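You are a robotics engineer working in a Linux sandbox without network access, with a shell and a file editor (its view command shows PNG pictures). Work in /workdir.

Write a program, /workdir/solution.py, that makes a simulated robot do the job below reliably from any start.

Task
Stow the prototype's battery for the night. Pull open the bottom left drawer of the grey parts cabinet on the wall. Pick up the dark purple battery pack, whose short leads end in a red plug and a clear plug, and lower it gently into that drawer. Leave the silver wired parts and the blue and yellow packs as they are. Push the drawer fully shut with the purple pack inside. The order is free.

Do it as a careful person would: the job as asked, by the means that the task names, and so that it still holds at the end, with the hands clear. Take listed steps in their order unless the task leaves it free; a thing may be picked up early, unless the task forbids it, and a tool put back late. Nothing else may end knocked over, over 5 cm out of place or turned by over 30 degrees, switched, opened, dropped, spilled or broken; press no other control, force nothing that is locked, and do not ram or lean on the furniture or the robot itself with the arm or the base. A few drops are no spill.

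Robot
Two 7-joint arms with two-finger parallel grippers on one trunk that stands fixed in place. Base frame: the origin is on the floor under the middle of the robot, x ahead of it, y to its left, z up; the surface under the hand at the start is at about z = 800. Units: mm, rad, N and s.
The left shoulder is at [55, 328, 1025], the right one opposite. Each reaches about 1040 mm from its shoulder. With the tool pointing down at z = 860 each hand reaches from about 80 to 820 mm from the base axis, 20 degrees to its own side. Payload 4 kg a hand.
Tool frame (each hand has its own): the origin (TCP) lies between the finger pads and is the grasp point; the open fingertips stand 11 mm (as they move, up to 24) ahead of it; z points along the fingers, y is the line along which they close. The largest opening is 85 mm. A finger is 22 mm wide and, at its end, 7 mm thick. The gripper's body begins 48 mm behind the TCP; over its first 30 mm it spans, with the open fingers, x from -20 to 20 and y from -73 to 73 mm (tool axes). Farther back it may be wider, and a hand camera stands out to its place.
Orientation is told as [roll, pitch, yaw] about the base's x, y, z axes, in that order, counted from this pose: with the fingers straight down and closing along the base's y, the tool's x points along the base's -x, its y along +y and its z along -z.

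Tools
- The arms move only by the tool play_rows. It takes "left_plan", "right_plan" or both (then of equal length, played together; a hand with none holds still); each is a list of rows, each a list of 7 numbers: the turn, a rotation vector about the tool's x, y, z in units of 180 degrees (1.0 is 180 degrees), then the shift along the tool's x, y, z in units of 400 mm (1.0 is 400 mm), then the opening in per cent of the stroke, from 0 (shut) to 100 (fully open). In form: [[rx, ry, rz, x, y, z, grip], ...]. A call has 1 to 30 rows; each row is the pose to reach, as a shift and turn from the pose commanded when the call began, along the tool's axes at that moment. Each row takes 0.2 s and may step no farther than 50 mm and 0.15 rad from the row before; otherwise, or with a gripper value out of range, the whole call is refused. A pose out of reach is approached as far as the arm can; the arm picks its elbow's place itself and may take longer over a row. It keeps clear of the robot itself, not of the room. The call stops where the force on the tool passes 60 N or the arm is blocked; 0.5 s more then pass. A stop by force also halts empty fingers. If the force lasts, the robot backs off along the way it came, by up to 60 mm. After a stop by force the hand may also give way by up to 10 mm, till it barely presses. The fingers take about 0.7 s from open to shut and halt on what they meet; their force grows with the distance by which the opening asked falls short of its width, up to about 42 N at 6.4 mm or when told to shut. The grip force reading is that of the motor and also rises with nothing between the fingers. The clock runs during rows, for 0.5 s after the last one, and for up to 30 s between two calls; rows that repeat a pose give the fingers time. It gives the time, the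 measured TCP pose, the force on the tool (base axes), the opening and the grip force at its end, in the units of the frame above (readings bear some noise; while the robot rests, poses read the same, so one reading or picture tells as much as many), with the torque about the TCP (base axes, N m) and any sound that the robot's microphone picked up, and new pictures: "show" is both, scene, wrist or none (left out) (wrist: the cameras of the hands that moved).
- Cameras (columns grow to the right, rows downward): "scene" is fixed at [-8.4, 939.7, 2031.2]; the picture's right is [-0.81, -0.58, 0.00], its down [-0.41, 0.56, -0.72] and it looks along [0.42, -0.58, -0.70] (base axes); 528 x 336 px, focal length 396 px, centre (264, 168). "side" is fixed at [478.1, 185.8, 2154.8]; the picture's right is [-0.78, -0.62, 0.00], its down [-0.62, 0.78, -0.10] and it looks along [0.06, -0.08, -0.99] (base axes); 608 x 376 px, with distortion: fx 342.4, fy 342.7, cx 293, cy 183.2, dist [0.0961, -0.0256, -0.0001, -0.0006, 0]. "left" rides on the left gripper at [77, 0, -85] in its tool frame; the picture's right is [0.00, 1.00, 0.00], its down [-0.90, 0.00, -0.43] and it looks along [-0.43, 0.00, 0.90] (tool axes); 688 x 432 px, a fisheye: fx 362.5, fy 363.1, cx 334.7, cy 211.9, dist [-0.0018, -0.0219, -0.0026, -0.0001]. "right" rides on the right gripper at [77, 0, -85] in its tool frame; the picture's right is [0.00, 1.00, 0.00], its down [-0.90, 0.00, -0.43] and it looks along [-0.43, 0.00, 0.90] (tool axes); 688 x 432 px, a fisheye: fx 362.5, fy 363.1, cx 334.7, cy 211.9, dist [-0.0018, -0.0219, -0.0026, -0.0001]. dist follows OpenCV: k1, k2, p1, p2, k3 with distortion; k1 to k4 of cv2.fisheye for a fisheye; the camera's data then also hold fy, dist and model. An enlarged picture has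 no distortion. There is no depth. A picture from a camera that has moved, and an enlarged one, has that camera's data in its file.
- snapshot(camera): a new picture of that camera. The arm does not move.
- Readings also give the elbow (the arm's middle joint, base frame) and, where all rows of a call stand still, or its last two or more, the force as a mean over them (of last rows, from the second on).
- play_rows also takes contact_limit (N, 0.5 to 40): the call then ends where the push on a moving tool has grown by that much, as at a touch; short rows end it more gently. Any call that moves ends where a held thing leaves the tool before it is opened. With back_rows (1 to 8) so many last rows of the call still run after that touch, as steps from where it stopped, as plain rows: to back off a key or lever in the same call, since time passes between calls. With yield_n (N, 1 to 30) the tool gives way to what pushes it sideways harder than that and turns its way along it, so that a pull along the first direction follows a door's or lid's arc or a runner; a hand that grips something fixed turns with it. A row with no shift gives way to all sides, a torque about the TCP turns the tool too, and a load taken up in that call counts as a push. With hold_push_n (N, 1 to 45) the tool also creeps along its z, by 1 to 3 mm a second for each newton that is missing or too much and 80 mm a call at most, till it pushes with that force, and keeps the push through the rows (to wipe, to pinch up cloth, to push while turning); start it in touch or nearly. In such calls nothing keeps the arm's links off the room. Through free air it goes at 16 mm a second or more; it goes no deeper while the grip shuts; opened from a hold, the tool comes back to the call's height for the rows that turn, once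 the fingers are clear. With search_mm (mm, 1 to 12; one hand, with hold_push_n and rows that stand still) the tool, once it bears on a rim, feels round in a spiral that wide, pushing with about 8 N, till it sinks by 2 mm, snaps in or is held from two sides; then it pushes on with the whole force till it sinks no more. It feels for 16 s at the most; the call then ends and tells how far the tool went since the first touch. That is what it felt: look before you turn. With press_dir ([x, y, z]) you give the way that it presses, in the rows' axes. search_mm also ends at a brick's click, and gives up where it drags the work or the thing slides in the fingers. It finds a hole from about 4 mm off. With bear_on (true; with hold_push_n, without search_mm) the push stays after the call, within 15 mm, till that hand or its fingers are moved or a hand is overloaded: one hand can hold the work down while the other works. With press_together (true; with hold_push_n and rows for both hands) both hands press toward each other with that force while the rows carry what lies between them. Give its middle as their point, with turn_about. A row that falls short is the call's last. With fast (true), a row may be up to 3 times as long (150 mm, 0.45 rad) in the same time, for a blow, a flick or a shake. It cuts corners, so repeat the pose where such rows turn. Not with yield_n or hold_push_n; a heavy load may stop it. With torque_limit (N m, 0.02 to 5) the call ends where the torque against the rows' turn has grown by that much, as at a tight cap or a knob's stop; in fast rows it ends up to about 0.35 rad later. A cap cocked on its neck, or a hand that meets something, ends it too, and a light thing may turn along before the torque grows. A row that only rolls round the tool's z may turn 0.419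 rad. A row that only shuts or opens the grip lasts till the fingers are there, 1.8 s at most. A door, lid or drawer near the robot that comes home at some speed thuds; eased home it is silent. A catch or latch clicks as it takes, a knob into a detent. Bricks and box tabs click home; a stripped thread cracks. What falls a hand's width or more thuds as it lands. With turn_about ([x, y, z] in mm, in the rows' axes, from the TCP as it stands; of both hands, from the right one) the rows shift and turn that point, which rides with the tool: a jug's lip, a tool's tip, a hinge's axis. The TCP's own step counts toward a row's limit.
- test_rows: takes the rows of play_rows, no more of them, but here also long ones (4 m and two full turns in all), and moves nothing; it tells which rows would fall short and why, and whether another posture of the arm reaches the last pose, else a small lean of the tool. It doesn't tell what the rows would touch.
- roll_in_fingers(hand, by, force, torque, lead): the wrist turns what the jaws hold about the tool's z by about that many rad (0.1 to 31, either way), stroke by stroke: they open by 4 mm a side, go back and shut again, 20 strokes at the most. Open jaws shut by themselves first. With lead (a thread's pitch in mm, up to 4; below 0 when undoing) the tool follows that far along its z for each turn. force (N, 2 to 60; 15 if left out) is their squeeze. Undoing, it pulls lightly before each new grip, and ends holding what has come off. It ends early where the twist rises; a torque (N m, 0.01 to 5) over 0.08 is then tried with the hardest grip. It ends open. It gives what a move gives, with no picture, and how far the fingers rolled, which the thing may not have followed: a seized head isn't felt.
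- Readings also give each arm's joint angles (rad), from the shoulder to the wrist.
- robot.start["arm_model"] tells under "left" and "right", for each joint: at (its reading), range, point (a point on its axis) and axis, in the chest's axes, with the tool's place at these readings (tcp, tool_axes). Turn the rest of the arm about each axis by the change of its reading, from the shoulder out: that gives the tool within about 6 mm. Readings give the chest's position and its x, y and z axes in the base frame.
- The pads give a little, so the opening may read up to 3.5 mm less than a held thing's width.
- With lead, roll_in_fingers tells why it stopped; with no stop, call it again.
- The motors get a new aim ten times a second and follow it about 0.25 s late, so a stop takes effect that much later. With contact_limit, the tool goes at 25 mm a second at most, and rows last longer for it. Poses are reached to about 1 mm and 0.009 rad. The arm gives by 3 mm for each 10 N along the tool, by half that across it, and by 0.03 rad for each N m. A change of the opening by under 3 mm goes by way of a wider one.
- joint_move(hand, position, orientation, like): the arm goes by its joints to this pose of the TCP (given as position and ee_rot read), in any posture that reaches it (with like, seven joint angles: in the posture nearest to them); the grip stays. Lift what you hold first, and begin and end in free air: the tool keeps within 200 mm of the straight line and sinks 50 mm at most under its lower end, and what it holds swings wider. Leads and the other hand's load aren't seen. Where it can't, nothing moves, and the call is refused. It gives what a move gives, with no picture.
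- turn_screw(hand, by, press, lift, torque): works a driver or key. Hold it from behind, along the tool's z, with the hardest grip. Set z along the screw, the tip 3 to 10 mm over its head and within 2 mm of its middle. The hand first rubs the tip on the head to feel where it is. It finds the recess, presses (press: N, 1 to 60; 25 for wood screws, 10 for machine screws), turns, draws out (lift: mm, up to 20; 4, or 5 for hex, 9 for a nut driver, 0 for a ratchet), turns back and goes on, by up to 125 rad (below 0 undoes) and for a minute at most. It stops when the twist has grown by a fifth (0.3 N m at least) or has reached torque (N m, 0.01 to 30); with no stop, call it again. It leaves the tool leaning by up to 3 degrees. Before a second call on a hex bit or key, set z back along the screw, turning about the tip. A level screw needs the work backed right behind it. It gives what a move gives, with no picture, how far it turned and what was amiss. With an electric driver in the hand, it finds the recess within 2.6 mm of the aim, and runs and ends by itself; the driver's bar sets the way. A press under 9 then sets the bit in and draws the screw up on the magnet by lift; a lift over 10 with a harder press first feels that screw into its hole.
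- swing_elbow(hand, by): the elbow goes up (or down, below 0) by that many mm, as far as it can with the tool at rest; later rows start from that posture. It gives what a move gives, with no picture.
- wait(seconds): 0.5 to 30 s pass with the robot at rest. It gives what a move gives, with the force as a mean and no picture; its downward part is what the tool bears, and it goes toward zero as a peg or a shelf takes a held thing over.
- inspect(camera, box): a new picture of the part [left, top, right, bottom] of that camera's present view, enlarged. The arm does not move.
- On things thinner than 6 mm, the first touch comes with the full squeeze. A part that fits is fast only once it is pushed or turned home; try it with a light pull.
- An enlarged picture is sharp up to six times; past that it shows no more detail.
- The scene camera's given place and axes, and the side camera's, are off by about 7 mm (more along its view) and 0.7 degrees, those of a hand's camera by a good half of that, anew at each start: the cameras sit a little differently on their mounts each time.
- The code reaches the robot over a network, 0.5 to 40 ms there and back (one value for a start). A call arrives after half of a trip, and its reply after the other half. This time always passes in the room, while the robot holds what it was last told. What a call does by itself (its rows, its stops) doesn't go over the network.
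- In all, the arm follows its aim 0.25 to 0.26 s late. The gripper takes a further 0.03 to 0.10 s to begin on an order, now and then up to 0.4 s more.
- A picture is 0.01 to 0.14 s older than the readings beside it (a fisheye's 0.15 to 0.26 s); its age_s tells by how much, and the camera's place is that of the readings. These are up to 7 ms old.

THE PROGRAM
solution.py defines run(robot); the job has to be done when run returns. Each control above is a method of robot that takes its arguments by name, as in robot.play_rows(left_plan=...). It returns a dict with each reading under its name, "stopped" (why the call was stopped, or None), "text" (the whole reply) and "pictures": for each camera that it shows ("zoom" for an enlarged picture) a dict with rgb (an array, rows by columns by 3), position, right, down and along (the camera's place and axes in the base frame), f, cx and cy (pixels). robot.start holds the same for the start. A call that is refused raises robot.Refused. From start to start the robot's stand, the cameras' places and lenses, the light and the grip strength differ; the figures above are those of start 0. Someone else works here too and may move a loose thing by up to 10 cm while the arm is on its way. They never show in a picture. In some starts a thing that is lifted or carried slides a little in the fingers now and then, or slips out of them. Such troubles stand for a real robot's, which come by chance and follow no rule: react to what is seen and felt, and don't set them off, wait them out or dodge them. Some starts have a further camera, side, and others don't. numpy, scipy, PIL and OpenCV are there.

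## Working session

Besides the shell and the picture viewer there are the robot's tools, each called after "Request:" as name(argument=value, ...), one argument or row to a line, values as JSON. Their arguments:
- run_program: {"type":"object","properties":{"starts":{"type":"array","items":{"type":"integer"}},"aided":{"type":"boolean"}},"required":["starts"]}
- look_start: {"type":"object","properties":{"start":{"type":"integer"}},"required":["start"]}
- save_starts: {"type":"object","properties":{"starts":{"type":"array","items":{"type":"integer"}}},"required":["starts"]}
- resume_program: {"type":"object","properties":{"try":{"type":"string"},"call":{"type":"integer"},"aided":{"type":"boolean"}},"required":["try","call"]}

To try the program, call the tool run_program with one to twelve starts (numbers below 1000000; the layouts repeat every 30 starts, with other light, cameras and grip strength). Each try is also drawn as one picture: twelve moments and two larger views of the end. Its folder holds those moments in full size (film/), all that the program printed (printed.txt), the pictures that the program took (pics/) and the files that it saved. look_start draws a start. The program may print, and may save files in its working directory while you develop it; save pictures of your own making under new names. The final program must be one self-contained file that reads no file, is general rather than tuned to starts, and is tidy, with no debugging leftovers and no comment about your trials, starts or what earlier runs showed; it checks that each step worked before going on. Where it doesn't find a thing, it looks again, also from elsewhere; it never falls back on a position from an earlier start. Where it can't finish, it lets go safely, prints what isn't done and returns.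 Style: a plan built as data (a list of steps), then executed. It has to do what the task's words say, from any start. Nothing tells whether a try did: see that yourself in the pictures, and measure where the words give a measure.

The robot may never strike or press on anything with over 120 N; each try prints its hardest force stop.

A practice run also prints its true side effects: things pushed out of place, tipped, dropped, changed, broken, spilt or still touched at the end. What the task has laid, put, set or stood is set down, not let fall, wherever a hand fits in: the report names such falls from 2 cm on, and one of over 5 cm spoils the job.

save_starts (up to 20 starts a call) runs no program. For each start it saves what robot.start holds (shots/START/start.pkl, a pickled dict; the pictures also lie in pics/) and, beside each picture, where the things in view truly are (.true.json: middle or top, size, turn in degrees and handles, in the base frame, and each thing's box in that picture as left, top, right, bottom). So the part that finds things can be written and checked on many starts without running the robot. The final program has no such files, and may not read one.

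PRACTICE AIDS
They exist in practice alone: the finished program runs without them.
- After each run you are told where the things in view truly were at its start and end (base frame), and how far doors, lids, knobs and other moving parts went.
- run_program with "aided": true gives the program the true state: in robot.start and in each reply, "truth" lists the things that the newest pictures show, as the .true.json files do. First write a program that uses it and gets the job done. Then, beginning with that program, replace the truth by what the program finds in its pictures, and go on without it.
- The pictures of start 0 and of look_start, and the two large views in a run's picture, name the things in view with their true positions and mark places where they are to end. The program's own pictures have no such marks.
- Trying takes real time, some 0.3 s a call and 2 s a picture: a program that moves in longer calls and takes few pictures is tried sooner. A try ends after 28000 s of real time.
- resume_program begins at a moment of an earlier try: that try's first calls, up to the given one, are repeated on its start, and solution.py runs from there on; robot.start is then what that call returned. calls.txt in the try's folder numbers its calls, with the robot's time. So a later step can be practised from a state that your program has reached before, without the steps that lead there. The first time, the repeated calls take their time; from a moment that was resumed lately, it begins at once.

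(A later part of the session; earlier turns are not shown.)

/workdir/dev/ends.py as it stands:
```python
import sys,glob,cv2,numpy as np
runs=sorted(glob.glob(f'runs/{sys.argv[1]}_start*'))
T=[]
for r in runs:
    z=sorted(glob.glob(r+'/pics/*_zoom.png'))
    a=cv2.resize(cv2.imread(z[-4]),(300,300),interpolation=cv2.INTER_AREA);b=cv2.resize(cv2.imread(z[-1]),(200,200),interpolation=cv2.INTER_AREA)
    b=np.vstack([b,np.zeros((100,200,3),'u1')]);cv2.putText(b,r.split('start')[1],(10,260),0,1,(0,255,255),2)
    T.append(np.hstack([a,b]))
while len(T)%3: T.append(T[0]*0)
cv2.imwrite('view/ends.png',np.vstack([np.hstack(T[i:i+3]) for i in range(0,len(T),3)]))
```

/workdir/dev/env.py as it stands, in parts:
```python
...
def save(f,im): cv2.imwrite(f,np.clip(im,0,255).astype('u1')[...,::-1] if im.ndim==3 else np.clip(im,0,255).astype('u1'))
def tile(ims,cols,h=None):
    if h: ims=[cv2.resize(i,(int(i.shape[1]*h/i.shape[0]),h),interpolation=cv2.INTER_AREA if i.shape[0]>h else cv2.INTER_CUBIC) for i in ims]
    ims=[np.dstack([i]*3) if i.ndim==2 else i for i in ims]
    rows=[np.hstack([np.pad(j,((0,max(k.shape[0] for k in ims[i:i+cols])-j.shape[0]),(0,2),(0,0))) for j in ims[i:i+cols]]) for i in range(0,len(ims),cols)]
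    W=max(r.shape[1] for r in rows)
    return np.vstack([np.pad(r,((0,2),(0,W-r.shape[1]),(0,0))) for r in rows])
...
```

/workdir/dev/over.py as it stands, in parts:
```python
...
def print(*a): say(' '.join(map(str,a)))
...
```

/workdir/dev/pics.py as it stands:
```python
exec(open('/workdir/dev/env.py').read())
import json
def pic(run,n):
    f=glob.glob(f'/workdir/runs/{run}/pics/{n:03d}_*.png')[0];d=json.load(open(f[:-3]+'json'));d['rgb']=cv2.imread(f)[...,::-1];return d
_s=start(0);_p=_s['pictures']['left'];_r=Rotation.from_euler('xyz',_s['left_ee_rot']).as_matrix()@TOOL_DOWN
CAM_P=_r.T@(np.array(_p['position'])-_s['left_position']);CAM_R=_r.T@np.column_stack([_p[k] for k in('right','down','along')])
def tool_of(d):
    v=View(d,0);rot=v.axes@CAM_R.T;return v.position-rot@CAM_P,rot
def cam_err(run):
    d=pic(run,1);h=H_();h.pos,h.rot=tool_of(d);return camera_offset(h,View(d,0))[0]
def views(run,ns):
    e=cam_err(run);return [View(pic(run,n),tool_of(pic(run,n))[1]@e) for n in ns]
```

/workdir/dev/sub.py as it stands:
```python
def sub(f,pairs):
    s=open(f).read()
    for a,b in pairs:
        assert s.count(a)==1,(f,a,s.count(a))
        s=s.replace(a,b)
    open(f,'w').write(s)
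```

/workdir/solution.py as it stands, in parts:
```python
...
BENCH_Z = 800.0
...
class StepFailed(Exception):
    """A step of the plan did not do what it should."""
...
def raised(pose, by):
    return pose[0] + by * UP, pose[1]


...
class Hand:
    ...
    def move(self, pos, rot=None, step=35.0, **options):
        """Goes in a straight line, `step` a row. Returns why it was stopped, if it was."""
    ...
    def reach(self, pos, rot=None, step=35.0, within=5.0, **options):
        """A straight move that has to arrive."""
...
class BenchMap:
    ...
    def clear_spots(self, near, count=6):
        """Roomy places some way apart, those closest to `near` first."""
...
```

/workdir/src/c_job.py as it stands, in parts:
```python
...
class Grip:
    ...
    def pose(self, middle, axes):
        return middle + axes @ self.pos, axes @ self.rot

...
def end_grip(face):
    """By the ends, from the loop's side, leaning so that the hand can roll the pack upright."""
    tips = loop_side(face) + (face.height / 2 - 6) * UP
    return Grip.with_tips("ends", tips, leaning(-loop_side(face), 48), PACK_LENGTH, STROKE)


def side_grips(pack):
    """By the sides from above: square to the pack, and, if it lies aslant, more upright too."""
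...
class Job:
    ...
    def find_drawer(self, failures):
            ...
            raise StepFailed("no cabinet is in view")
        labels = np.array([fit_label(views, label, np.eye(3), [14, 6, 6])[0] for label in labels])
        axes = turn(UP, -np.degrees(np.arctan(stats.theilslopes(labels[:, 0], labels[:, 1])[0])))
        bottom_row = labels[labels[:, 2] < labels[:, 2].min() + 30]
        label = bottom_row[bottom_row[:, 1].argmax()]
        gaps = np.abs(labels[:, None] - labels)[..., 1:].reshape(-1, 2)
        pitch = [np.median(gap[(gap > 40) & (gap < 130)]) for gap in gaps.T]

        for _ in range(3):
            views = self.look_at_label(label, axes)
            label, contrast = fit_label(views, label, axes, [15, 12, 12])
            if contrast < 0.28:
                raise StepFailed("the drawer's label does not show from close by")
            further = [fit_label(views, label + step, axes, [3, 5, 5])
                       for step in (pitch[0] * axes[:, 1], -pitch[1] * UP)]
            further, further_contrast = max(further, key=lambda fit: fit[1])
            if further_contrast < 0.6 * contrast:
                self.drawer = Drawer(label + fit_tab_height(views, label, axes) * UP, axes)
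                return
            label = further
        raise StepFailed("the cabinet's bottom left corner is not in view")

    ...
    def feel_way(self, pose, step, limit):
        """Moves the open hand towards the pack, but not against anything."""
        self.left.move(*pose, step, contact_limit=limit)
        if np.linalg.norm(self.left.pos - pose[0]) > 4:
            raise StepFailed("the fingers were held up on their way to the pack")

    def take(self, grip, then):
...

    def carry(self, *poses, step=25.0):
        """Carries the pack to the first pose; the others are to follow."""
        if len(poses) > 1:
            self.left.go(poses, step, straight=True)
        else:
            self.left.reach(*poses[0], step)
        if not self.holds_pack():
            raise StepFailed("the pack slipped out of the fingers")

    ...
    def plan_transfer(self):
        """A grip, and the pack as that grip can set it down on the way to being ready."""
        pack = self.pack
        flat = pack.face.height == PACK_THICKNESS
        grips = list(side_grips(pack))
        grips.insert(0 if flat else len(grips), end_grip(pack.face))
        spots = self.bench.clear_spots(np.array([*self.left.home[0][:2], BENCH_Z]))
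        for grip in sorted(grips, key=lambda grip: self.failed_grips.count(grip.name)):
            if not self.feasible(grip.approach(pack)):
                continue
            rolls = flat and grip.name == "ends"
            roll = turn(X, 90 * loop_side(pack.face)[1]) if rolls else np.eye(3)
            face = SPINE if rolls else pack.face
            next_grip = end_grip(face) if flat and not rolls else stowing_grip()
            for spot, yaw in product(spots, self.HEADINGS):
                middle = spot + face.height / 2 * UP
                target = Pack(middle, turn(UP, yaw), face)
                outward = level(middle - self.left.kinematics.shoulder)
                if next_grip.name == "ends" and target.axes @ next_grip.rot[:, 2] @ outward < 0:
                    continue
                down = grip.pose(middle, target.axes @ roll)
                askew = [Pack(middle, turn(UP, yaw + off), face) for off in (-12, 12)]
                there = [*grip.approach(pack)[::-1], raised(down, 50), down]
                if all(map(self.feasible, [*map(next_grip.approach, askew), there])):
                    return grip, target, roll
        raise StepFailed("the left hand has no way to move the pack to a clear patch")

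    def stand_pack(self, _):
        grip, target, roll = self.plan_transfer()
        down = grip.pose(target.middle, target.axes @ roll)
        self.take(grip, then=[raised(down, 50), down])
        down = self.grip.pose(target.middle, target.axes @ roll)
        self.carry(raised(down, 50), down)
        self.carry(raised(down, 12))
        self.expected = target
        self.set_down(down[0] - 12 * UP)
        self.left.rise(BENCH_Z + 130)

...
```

```bash
cd /workdir && python - <<'E'
exec(open('dev/sub.py').read())
sub('src/c_job.py',[
('''        self.left.move(*pose, step, contact_limit=limit)
        if np.linalg.norm(self.left.pos - pose[0]) > 4:
            raise StepFailed("the fingers were held up on their way to the pack")
''','''        for _ in range(3):
            touched = self.left.move(*pose, step, contact_limit=limit)
            if np.linalg.norm(self.left.pos - pose[0]) < 4:
                return
            if touched:
                break
        raise StepFailed("the fingers were held up on their way to the pack")
'''),
('''        grips = list(side_grips(pack))
        grips.insert(0 if flat else len(grips), end_grip(pack.face))
        spots = self.bench.clear_spots(np.array([*self.left.home[0][:2], BENCH_Z]))
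        for grip in sorted(grips, key=lambda grip: self.failed_grips.count(grip.name)):
''','''        ends, sides = end_grip(pack.face), side_grips(pack)
        grips = [ends, *sides] if flat else [*sides, ends]
        if pack.bottom_z < BENCH_Z + 25:    # higher up, a side grip would take its support along
            grips.sort(key=lambda grip: self.failed_grips.count(grip.name))
        spots = self.bench.clear_spots(np.array([*self.left.home[0][:2], BENCH_Z]))
        for grip in grips:
'''),
('''            rolls = flat and grip.name == "ends"
''','''            rolls = flat and grip is ends
'''),
('''    def carry(self, *poses, step=25.0):
''','''    def carry(self, *poses, step=25.0, **options):
'''),
('''            self.left.reach(*poses[0], step)
''','''            self.left.reach(*poses[0], step, **options)
'''),
('''        self.carry(raised(down, 12))
''','''        self.carry(raised(down, 12), step=5, contact_limit=8)
''')])
s=open('src/c_job.py').read().replace("# higher up, a side grip would take its support along","# on top of something, its sides may not be free")
open('src/c_job.py','w').write(s)
E
cat src/*.py > solution.py && python -c "import solution" && awk 'length>100' solution.py; cp solution.py dev/final_044.py; python dev/ends.py 042_start400 >/dev/null 2>&1
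```

```text
(no output)
```

Request:
run_program(
  starts=[4014,4008],
)

```text
start 4014: the program ran to its end; ended at 248 s after 118 calls; force stops 0; side effects: none; picture: runs/044_start4014/film.png
truly, at the start (base frame, mm): bottom left parts cabinet drawer middle [955.0, 76.0, 1089.0], slid to 0.0 (shut 0.0, open 125.0); purple battery pack middle [619.0, 605.0, 843.0], turned -88.0 degrees; bottom left parts cabinet drawer inside top [956.0, 76.0, 1072.0], turned -90.0 degrees; parts dish middle [600.0, -295.0, 821.0], turned -90.0 degrees; bare spare frame middle [534.0, -130.0, 801.0], turned -20.0 degrees; red battery plug middle [608.0, 541.0, 846.0], turned 162.0 degrees; blue spare pack middle [620.0, 205.0, 808.0], turned 0.0 degrees
truly, at the end (base frame, mm): bottom left parts cabinet drawer middle [955.0, 76.0, 1089.0], slid to 0.0 (shut 0.0, open 125.0); purple battery pack middle [959.0, 68.0, 1086.0], turned -27.0 degrees; parts dish middle [600.0, -295.0, 821.0], turned -90.0 degrees; bare spare frame middle [534.0, -130.0, 801.0], turned -20.0 degrees; blue spare pack middle [620.0, 205.0, 808.0], turned 0.0 degrees
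truly, parts that move: bottom left parts cabinet drawer slides from 0 (shut) to 125 (open) mm: 0 at the start, 0 to 124.8 on the way, 0 at the end; parts scale tare button slides from 0 (shut) to 2 (open) mm: -0 at the start, -0 to -0 on the way, -0 at the end; programmer press arm turns from 0 (shut) to 100 (open) degrees: 100 at the start, 100 to 100 on the way, 100 at the end; third third parts cabinet drawer slides from 0 (shut) to 125 (open) mm: 0 at the start, 0 to 0 on the way, 0 at the end; bottom third parts cabinet drawer slides from 0 (shut) to 125 (open) mm: 0 at the start, 0 to 0 on the way, 0 at the end; third right parts cabinet drawer slides from 0 (shut) to 125 (open) mm: 0 at the start, 0 to 0 on the way, 0 at the end; programmer start key slides from 0 (shut) to 2 (open) mm: -0 at the start, -0 to -0 on the way, -0 at the end; sensor tester start key slides from 0 (shut) to 2 (open) mm: -0 at the start, -0 to -0 on the way, -0 at the end
The purple pack is in the bottom left drawer, and the drawer is shut.

start 4008: the program did not end by itself; ended at 418 s after 196 calls; force stops 0; side effects: the physics blew up; wally+ is still touched; frame hub is still touched; frame ring is still touched; picture: runs/044_start4008/film.png
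truly, at the start (base frame, mm): bottom left parts cabinet drawer middle [955.0, 76.0, 1089.0], slid to 0.0 (shut 0.0, open 125.0); purple battery pack middle [619.0, 605.0, 843.0], turned -88.0 degrees; bottom left parts cabinet drawer inside top [956.0, 76.0, 1072.0], turned -90.0 degrees; parts dish middle [600.0, -295.0, 821.0], turned -90.0 degrees; bare spare frame middle [534.0, -130.0, 801.0], turned -20.0 degrees; red battery plug middle [608.0, 541.0, 846.0], turned 162.0 degrees; blue spare pack middle [620.0, 205.0, 808.0], turned 0.0 degrees
truly, parts that move: bottom left parts cabinet drawer slides from 0 (shut) to 125 (open) mm: 0 at the start, 0 to 124.8 on the way, 0 at the end; parts scale tare button slides from 0 (shut) to 2 (open) mm: -0 at the start, -0 to -0 on the way, -0 at the end; programmer press arm turns from 0 (shut) to 100 (open) degrees: 100 at the start, 100 to 100 on the way, 100 at the end; third third parts cabinet drawer slides from 0 (shut) to 125 (open) mm: 0 at the start, 0 to 0 on the way, 0 at the end; bottom third parts cabinet drawer slides from 0 (shut) to 125 (open) mm: 0 at the start, 0 to 0 on the way, 0 at the end; third right parts cabinet drawer slides from 0 (shut) to 125 (open) mm: 0 at the start, 0 to 0 on the way, 0 at the end; bottom right parts cabinet drawer slides from 0 (shut) to 125 (open) mm: 0 at the start, 0 to 0 on the way, 0 at the end; second third parts cabinet drawer slides from 0 (shut) to 125 (open) mm: 0 at the start, 0 to 0 on the way, 0 at the end
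Could not lower the pack into the drawer: the left hand was stopped in row 8 (left hand): the held thing left the tool.
Could not stand the pack on a clear patch: the left hand was stopped in row 7 (left hand): the held thing left the tool.
Could not stand the pack on a clear patch: the left hand was stopped in row 8 (left hand): the held thing left the tool.
Could not stand the pack on a clear patch: the left hand was stopped in row 8 (left hand): the held thing left the tool.
Could not stand the pack on a clear patch: the left hand was stopped in row 1: the simulation cannot go on.
```

```bash
cd /workdir && tail -14 runs/044_start4008/calls.txt | tr '\n' ';'; python - <<'E'
exec(open('/workdir/dev/pics.py').read())
fs=sorted(glob.glob('runs/044_start4008/pics/*_zoom.png'))
ns=[int(f.split('/')[-1][:3]) for f in fs];print(ns)
near=[n for n in ns if tool_of(pic('044_start4008',n))[0][2]<915]
for n in near:
    p,r=tool_of(pic('044_start4008',n));print(n,p,r[:,2],r[:,1])
ims=[pic('044_start4008',n)['rgb'] for n in near[-4:]]+[cv2.imread(f)[...,::-1] for f in sorted(glob.glob('runs/044_start4008/film/*'))[-1:]]
save('view/a.png',tile([np.ascontiguousarray(i) for i in ims],5,280))
E
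```

```text
183 388.3 s play_rows;184 388.3 s inspect;185 389.6 s play_rows;186 389.7 s inspect;187 398.5 s play_rows;188 403.9 s joint_move;189 405.6 s play_rows;190 409.6 s play_rows;191 409.6 s inspect;192 412.2 s play_rows;193 414.0 s play_rows;194 416.6 s play_rows;195 416.6 s test_rows;196 418.2 s play_rows;[19, 21, 48, 50, 52, 58, 92, 94, 96, 101, 111, 113, 116, 122, 124, 126, 157, 160, 162, 168, 178, 180, 182, 187, 196, 198, 200, 207, 218, 220, 222, 228]
58 [594.   603.09 892.6 ] [ 0.74  0.03 -0.67] [ 0.04 -1.    0.  ]
101 [361.25 321.21 875.83] [-0.45 -0.69 -0.57] [-0.84  0.54  0.  ]
168 [462.16 376.14 886.61] [-0.2  -0.07 -0.98] [-0.34  0.94  0.  ]
187 [469.59 365.37 885.77] [-0.2   0.01 -0.98] [0.01 1.   0.  ]
207 [480.59 353.3  857.96] [-0.09  0.74 -0.67] [0.99 0.12 0.  ]
228 [472.2  350.52 858.54] [-0.05  0.74 -0.67] [ 1.    0.06 -0.  ]
```

View /workdir/view/a.png

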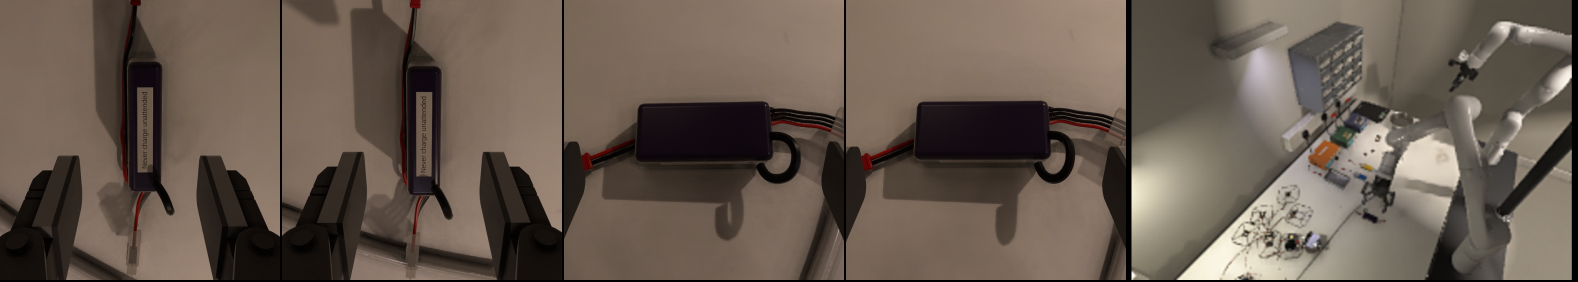

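```bash
cd /workdir && for f in runs/0{2,3,4}*/trace.txt; do awk -v f=$f '/last look/{face=$3; sub(/\[.*/,"",face); n=0; on=1; next} on&&/^      \[/{n++; if(n==2){match($0,/w[0-9.]+/); w=substr($0,RSTART+1,RLENGTH-1)} if(n==3){print face, int(w+0.5), ($0~/STOP/?"lost":"ok"); on=0}} /^==/{on=0}' $f; done | sort | uniq -c | awk '{printf "%s %s %s x%s; ",$2,$3,$4,$1}'; echo; grep -l "cannot go on\|passed its limit" runs/*/trace.txt runs/*/printed.txt 2>/dev/null; ls -d runs/* | wc -l
```

```text
back 28 ok x1; back 29 ok x3; back 30 ok x4; back 63 lost x4; back 63 ok x13; back 64 ok x2; front 28 lost x3; front 28 ok x9; front 29 lost x3; front 29 ok x6; front 30 lost x2; front 31 ok x1; front 32 ok x3; front 63 lost x4; front 63 ok x82; front 64 lost x1; front 64 ok x24; front 65 ok x1; spine 16 lost x6; spine 16 ok x54; spine 17 ok x2; 
runs/030_start33/trace.txt
runs/039_start46/trace.txt
runs/040_start47/trace.txt
runs/042_start4014/printed.txt
runs/044_start4008/printed.txt
145
```

```bash
cd /workdir && grep -v "stops so far" runs/030_start33/trace.txt | grep -B7 -A2 "cannot go on\|passed its limit" | cut -c1-200 | head -14; cat > dev/probe.py <<'E'
import numpy as np
def run(robot):
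    s=robot.start;print({k:s[k] for k in s if k.startswith('left_') and 'joint' not in k});print(s['text'][:200])
    for t in s.get('truth',[]):
        if 'pack' in t['name'] and 'spare' not in t['name']: print(t['name'],t.get('centre'),t.get('size'),t.get('yaw'),t.get('tilt'))
    r=robot.snapshot(camera='left')
    for t in r.get('truth',[]):
        if ('pack' in t['name'] or 'plug' in t['name']) and 'spare' not in t['name']: print(t['name'],t.get('centre'),t.get('size'),t.get('yaw'),t.get('tilt'))
    robot.inspect(camera='left',box=[190,130,480,420])
E
cp dev/probe.py solution.py
```

```text
      [88] l [ 759.4   98.3 1215.2] w15.7 F[-0.3  0.1 -0.2] q[ 0.   0.7 -0.5  0.6  0.   1.2  0.4] el1349.2 
      [89] l [ 774.    95.3 1179.2] w15.7 F[-0.1  0.2 -0.6] q[ 0.   0.7 -0.5  0.7  0.   1.1  0.4] el1342.9 
      [90] l [ 800.3   93.9 1169. ] w15.7 F[ 0.   0.4 -1. ] q[ 0.   0.8 -0.5  0.5  0.   1.2  0.5] el1319.3 
      [91] l [ 818.9   89.3 1164.6] w15.7 F[ 0.   0.4 -0.5] q[ 0.1  0.9 -0.5  0.4  0.1  1.3  0.5] el1288.0 
      [92] l [ 820.5   87.9 1135. ] w15.7 F[ 2.8 -1.2 -2.9] q[ 0.1  0.9 -0.5  0.5  0.1  1.1  0.5] el1300.7 STOP
   [92] heard: thud
@before z1135.0 D124.8 pur[ 835   75 1106] -43.0 91 cle[ 791  113 1122] 0.0 88 red[ 877   39 1130] 113.0 135 [1085.0, 1127.0]
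   [94] stopped: stopped in row 1: the simulation cannot go on; the commanded pose is now the mea
      [94] l [ 959.7  365.4 1651.9] w49.4 F[5148215.3 1730115.4  229551.2] q[ 0.   0.4 -0.2  0.2  0.   0.5  0.2] el1415.4 STOP
```

Request:
resume_program(
  try="044_start4008",
  call=195,
  aided=true,
)

```text
start 4008: the program ran to its end; ended at 413 s after 2 calls; force stops 0; side effects: none; picture: runs/045_start4008/film.png
truly, at the start (base frame, mm): bottom left parts cabinet drawer middle [955.0, 76.0, 1089.0], slid to 0.0 (shut 0.0, open 125.0); purple battery pack middle [619.0, 605.0, 843.0], turned -88.0 degrees; bottom left parts cabinet drawer inside top [956.0, 76.0, 1072.0], turned -90.0 degrees; parts dish middle [600.0, -295.0, 821.0], turned -90.0 degrees; bare spare frame middle [534.0, -130.0, 801.0], turned -20.0 degrees; red battery plug middle [608.0, 541.0, 846.0], turned 162.0 degrees; blue spare pack middle [620.0, 205.0, 808.0], turned 0.0 degrees
truly, at the end (base frame, mm): bottom left parts cabinet drawer middle [955.0, 76.0, 1089.0], slid to 0.1 (shut 0.0, open 125.0); purple battery pack middle [455.0, 313.0, 810.0], turned 125.0 degrees; black pack lead middle [457.0, 323.0, 803.0]; red pack lead middle [458.0, 324.0, 803.0]; red battery plug middle [411.0, 360.0, 805.0], turned -126.0 degrees; black sleeved pack cable middle [462.0, 277.0, 817.0]; clear balance plug middle [496.0, 254.0, 805.0], turned -172.0 degrees; blue spare pack middle [620.0, 205.0, 808.0], turned 0.0 degrees; steel charging tray middle [715.0, 278.0, 809.0], turned -90.0 degrees; red spare pack lead middle [686.0, 211.0, 803.0]; black spare pack lead middle [686.0, 199.0, 803.0]; axle carrier middle [628.0, 607.0, 823.0], turned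 -87.0 degrees; yellow spare pack middle [620.0, 135.0, 808.0], turned 0.0 degrees; sleeved voltage regulator middle [646.0, 605.0, 840.0], turned -89.0 degrees; LED strip offcut middle [595.0, 637.0, 804.0]; blue spare pack's plug middle [729.0, 205.0, 802.0], turned -90.0 degrees
truly, parts that move: bottom left parts cabinet drawer slides from 0 (shut) to 125 (open) mm: 0 at the start, 0 to 124.8 on the way, 0.1 at the end; parts scale tare button slides from 0 (shut) to 2 (open) mm: -0 at the start, -0 to -0 on the way, -0 at the end; programmer start key slides from 0 (shut) to 2 (open) mm: -0 at the start, -0 to -0 on the way, -0 at the end; programmer press arm turns from 0 (shut) to 100 (open) degrees: 100 at the start, 100 to 100 on the way, 100 at the end; third third parts cabinet drawer slides from 0 (shut) to 125 (open) mm: 0 at the start, 0 to 0 on the way, 0 at the end; bottom third parts cabinet drawer slides from 0 (shut) to 125 (open) mm: 0 at the start, 0 to 0 on the way, 0 at the end; third right parts cabinet drawer slides from 0 (shut) to 125 (open) mm: 0 at the start, 0 to 0 on the way, 0 at the end; bottom right parts cabinet drawer slides from 0 (shut) to 125 (open) mm: 0 at the start, 0 to 0 on the way, 0 at the end
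{'left_position': [472.2, 368.5, 881.6], 'left_ee_rot': [0.002, 0.834, -1.504], 'left_ft_force': [0.2, -0.8, -0.3], 'left_torque': [0.0, 0.03, -0.02], 'left_gripper_width': 0.3, 'left_grip_force': 29.9, 'left_elbow': [278.5, 129.4, 1322.3]}
every row is in reach
purple battery pack [455.0, 313.0, 810.0] [63.0, 28.0, 16.0] 125.0 171
black pack lead [457.0, 323.0, 803.0] None None None
red pack lead [458.0, 324.0, 803.0] None None None
purple battery pack [455.0, 313.0, 810.0] [63.0, 28.0, 16.0] 125.0 171
black pack lead [457.0, 323.0, 803.0] None None None
red pack lead [458.0, 324.0, 803.0] None None None
red battery plug [411.0, 360.0, 805.0] [7.0, 4.0, 18.0] -126.0 92
clear balance plug [496.0, 254.0, 805.0] [18.0, 7.0, 21.0] -172.0 97
```

```bash
cd /workdir && cp dev/final_044.py solution.py; ls -d runs/045*/pics/*zoom.png
```

```text
runs/045_start4008/pics/234_zoom.png
```

```bash
cd /workdir && cat src/*.py | cmp - solution.py && cmp solution.py dev/final_044.py && echo "final in place"
```

```text
final in place
```

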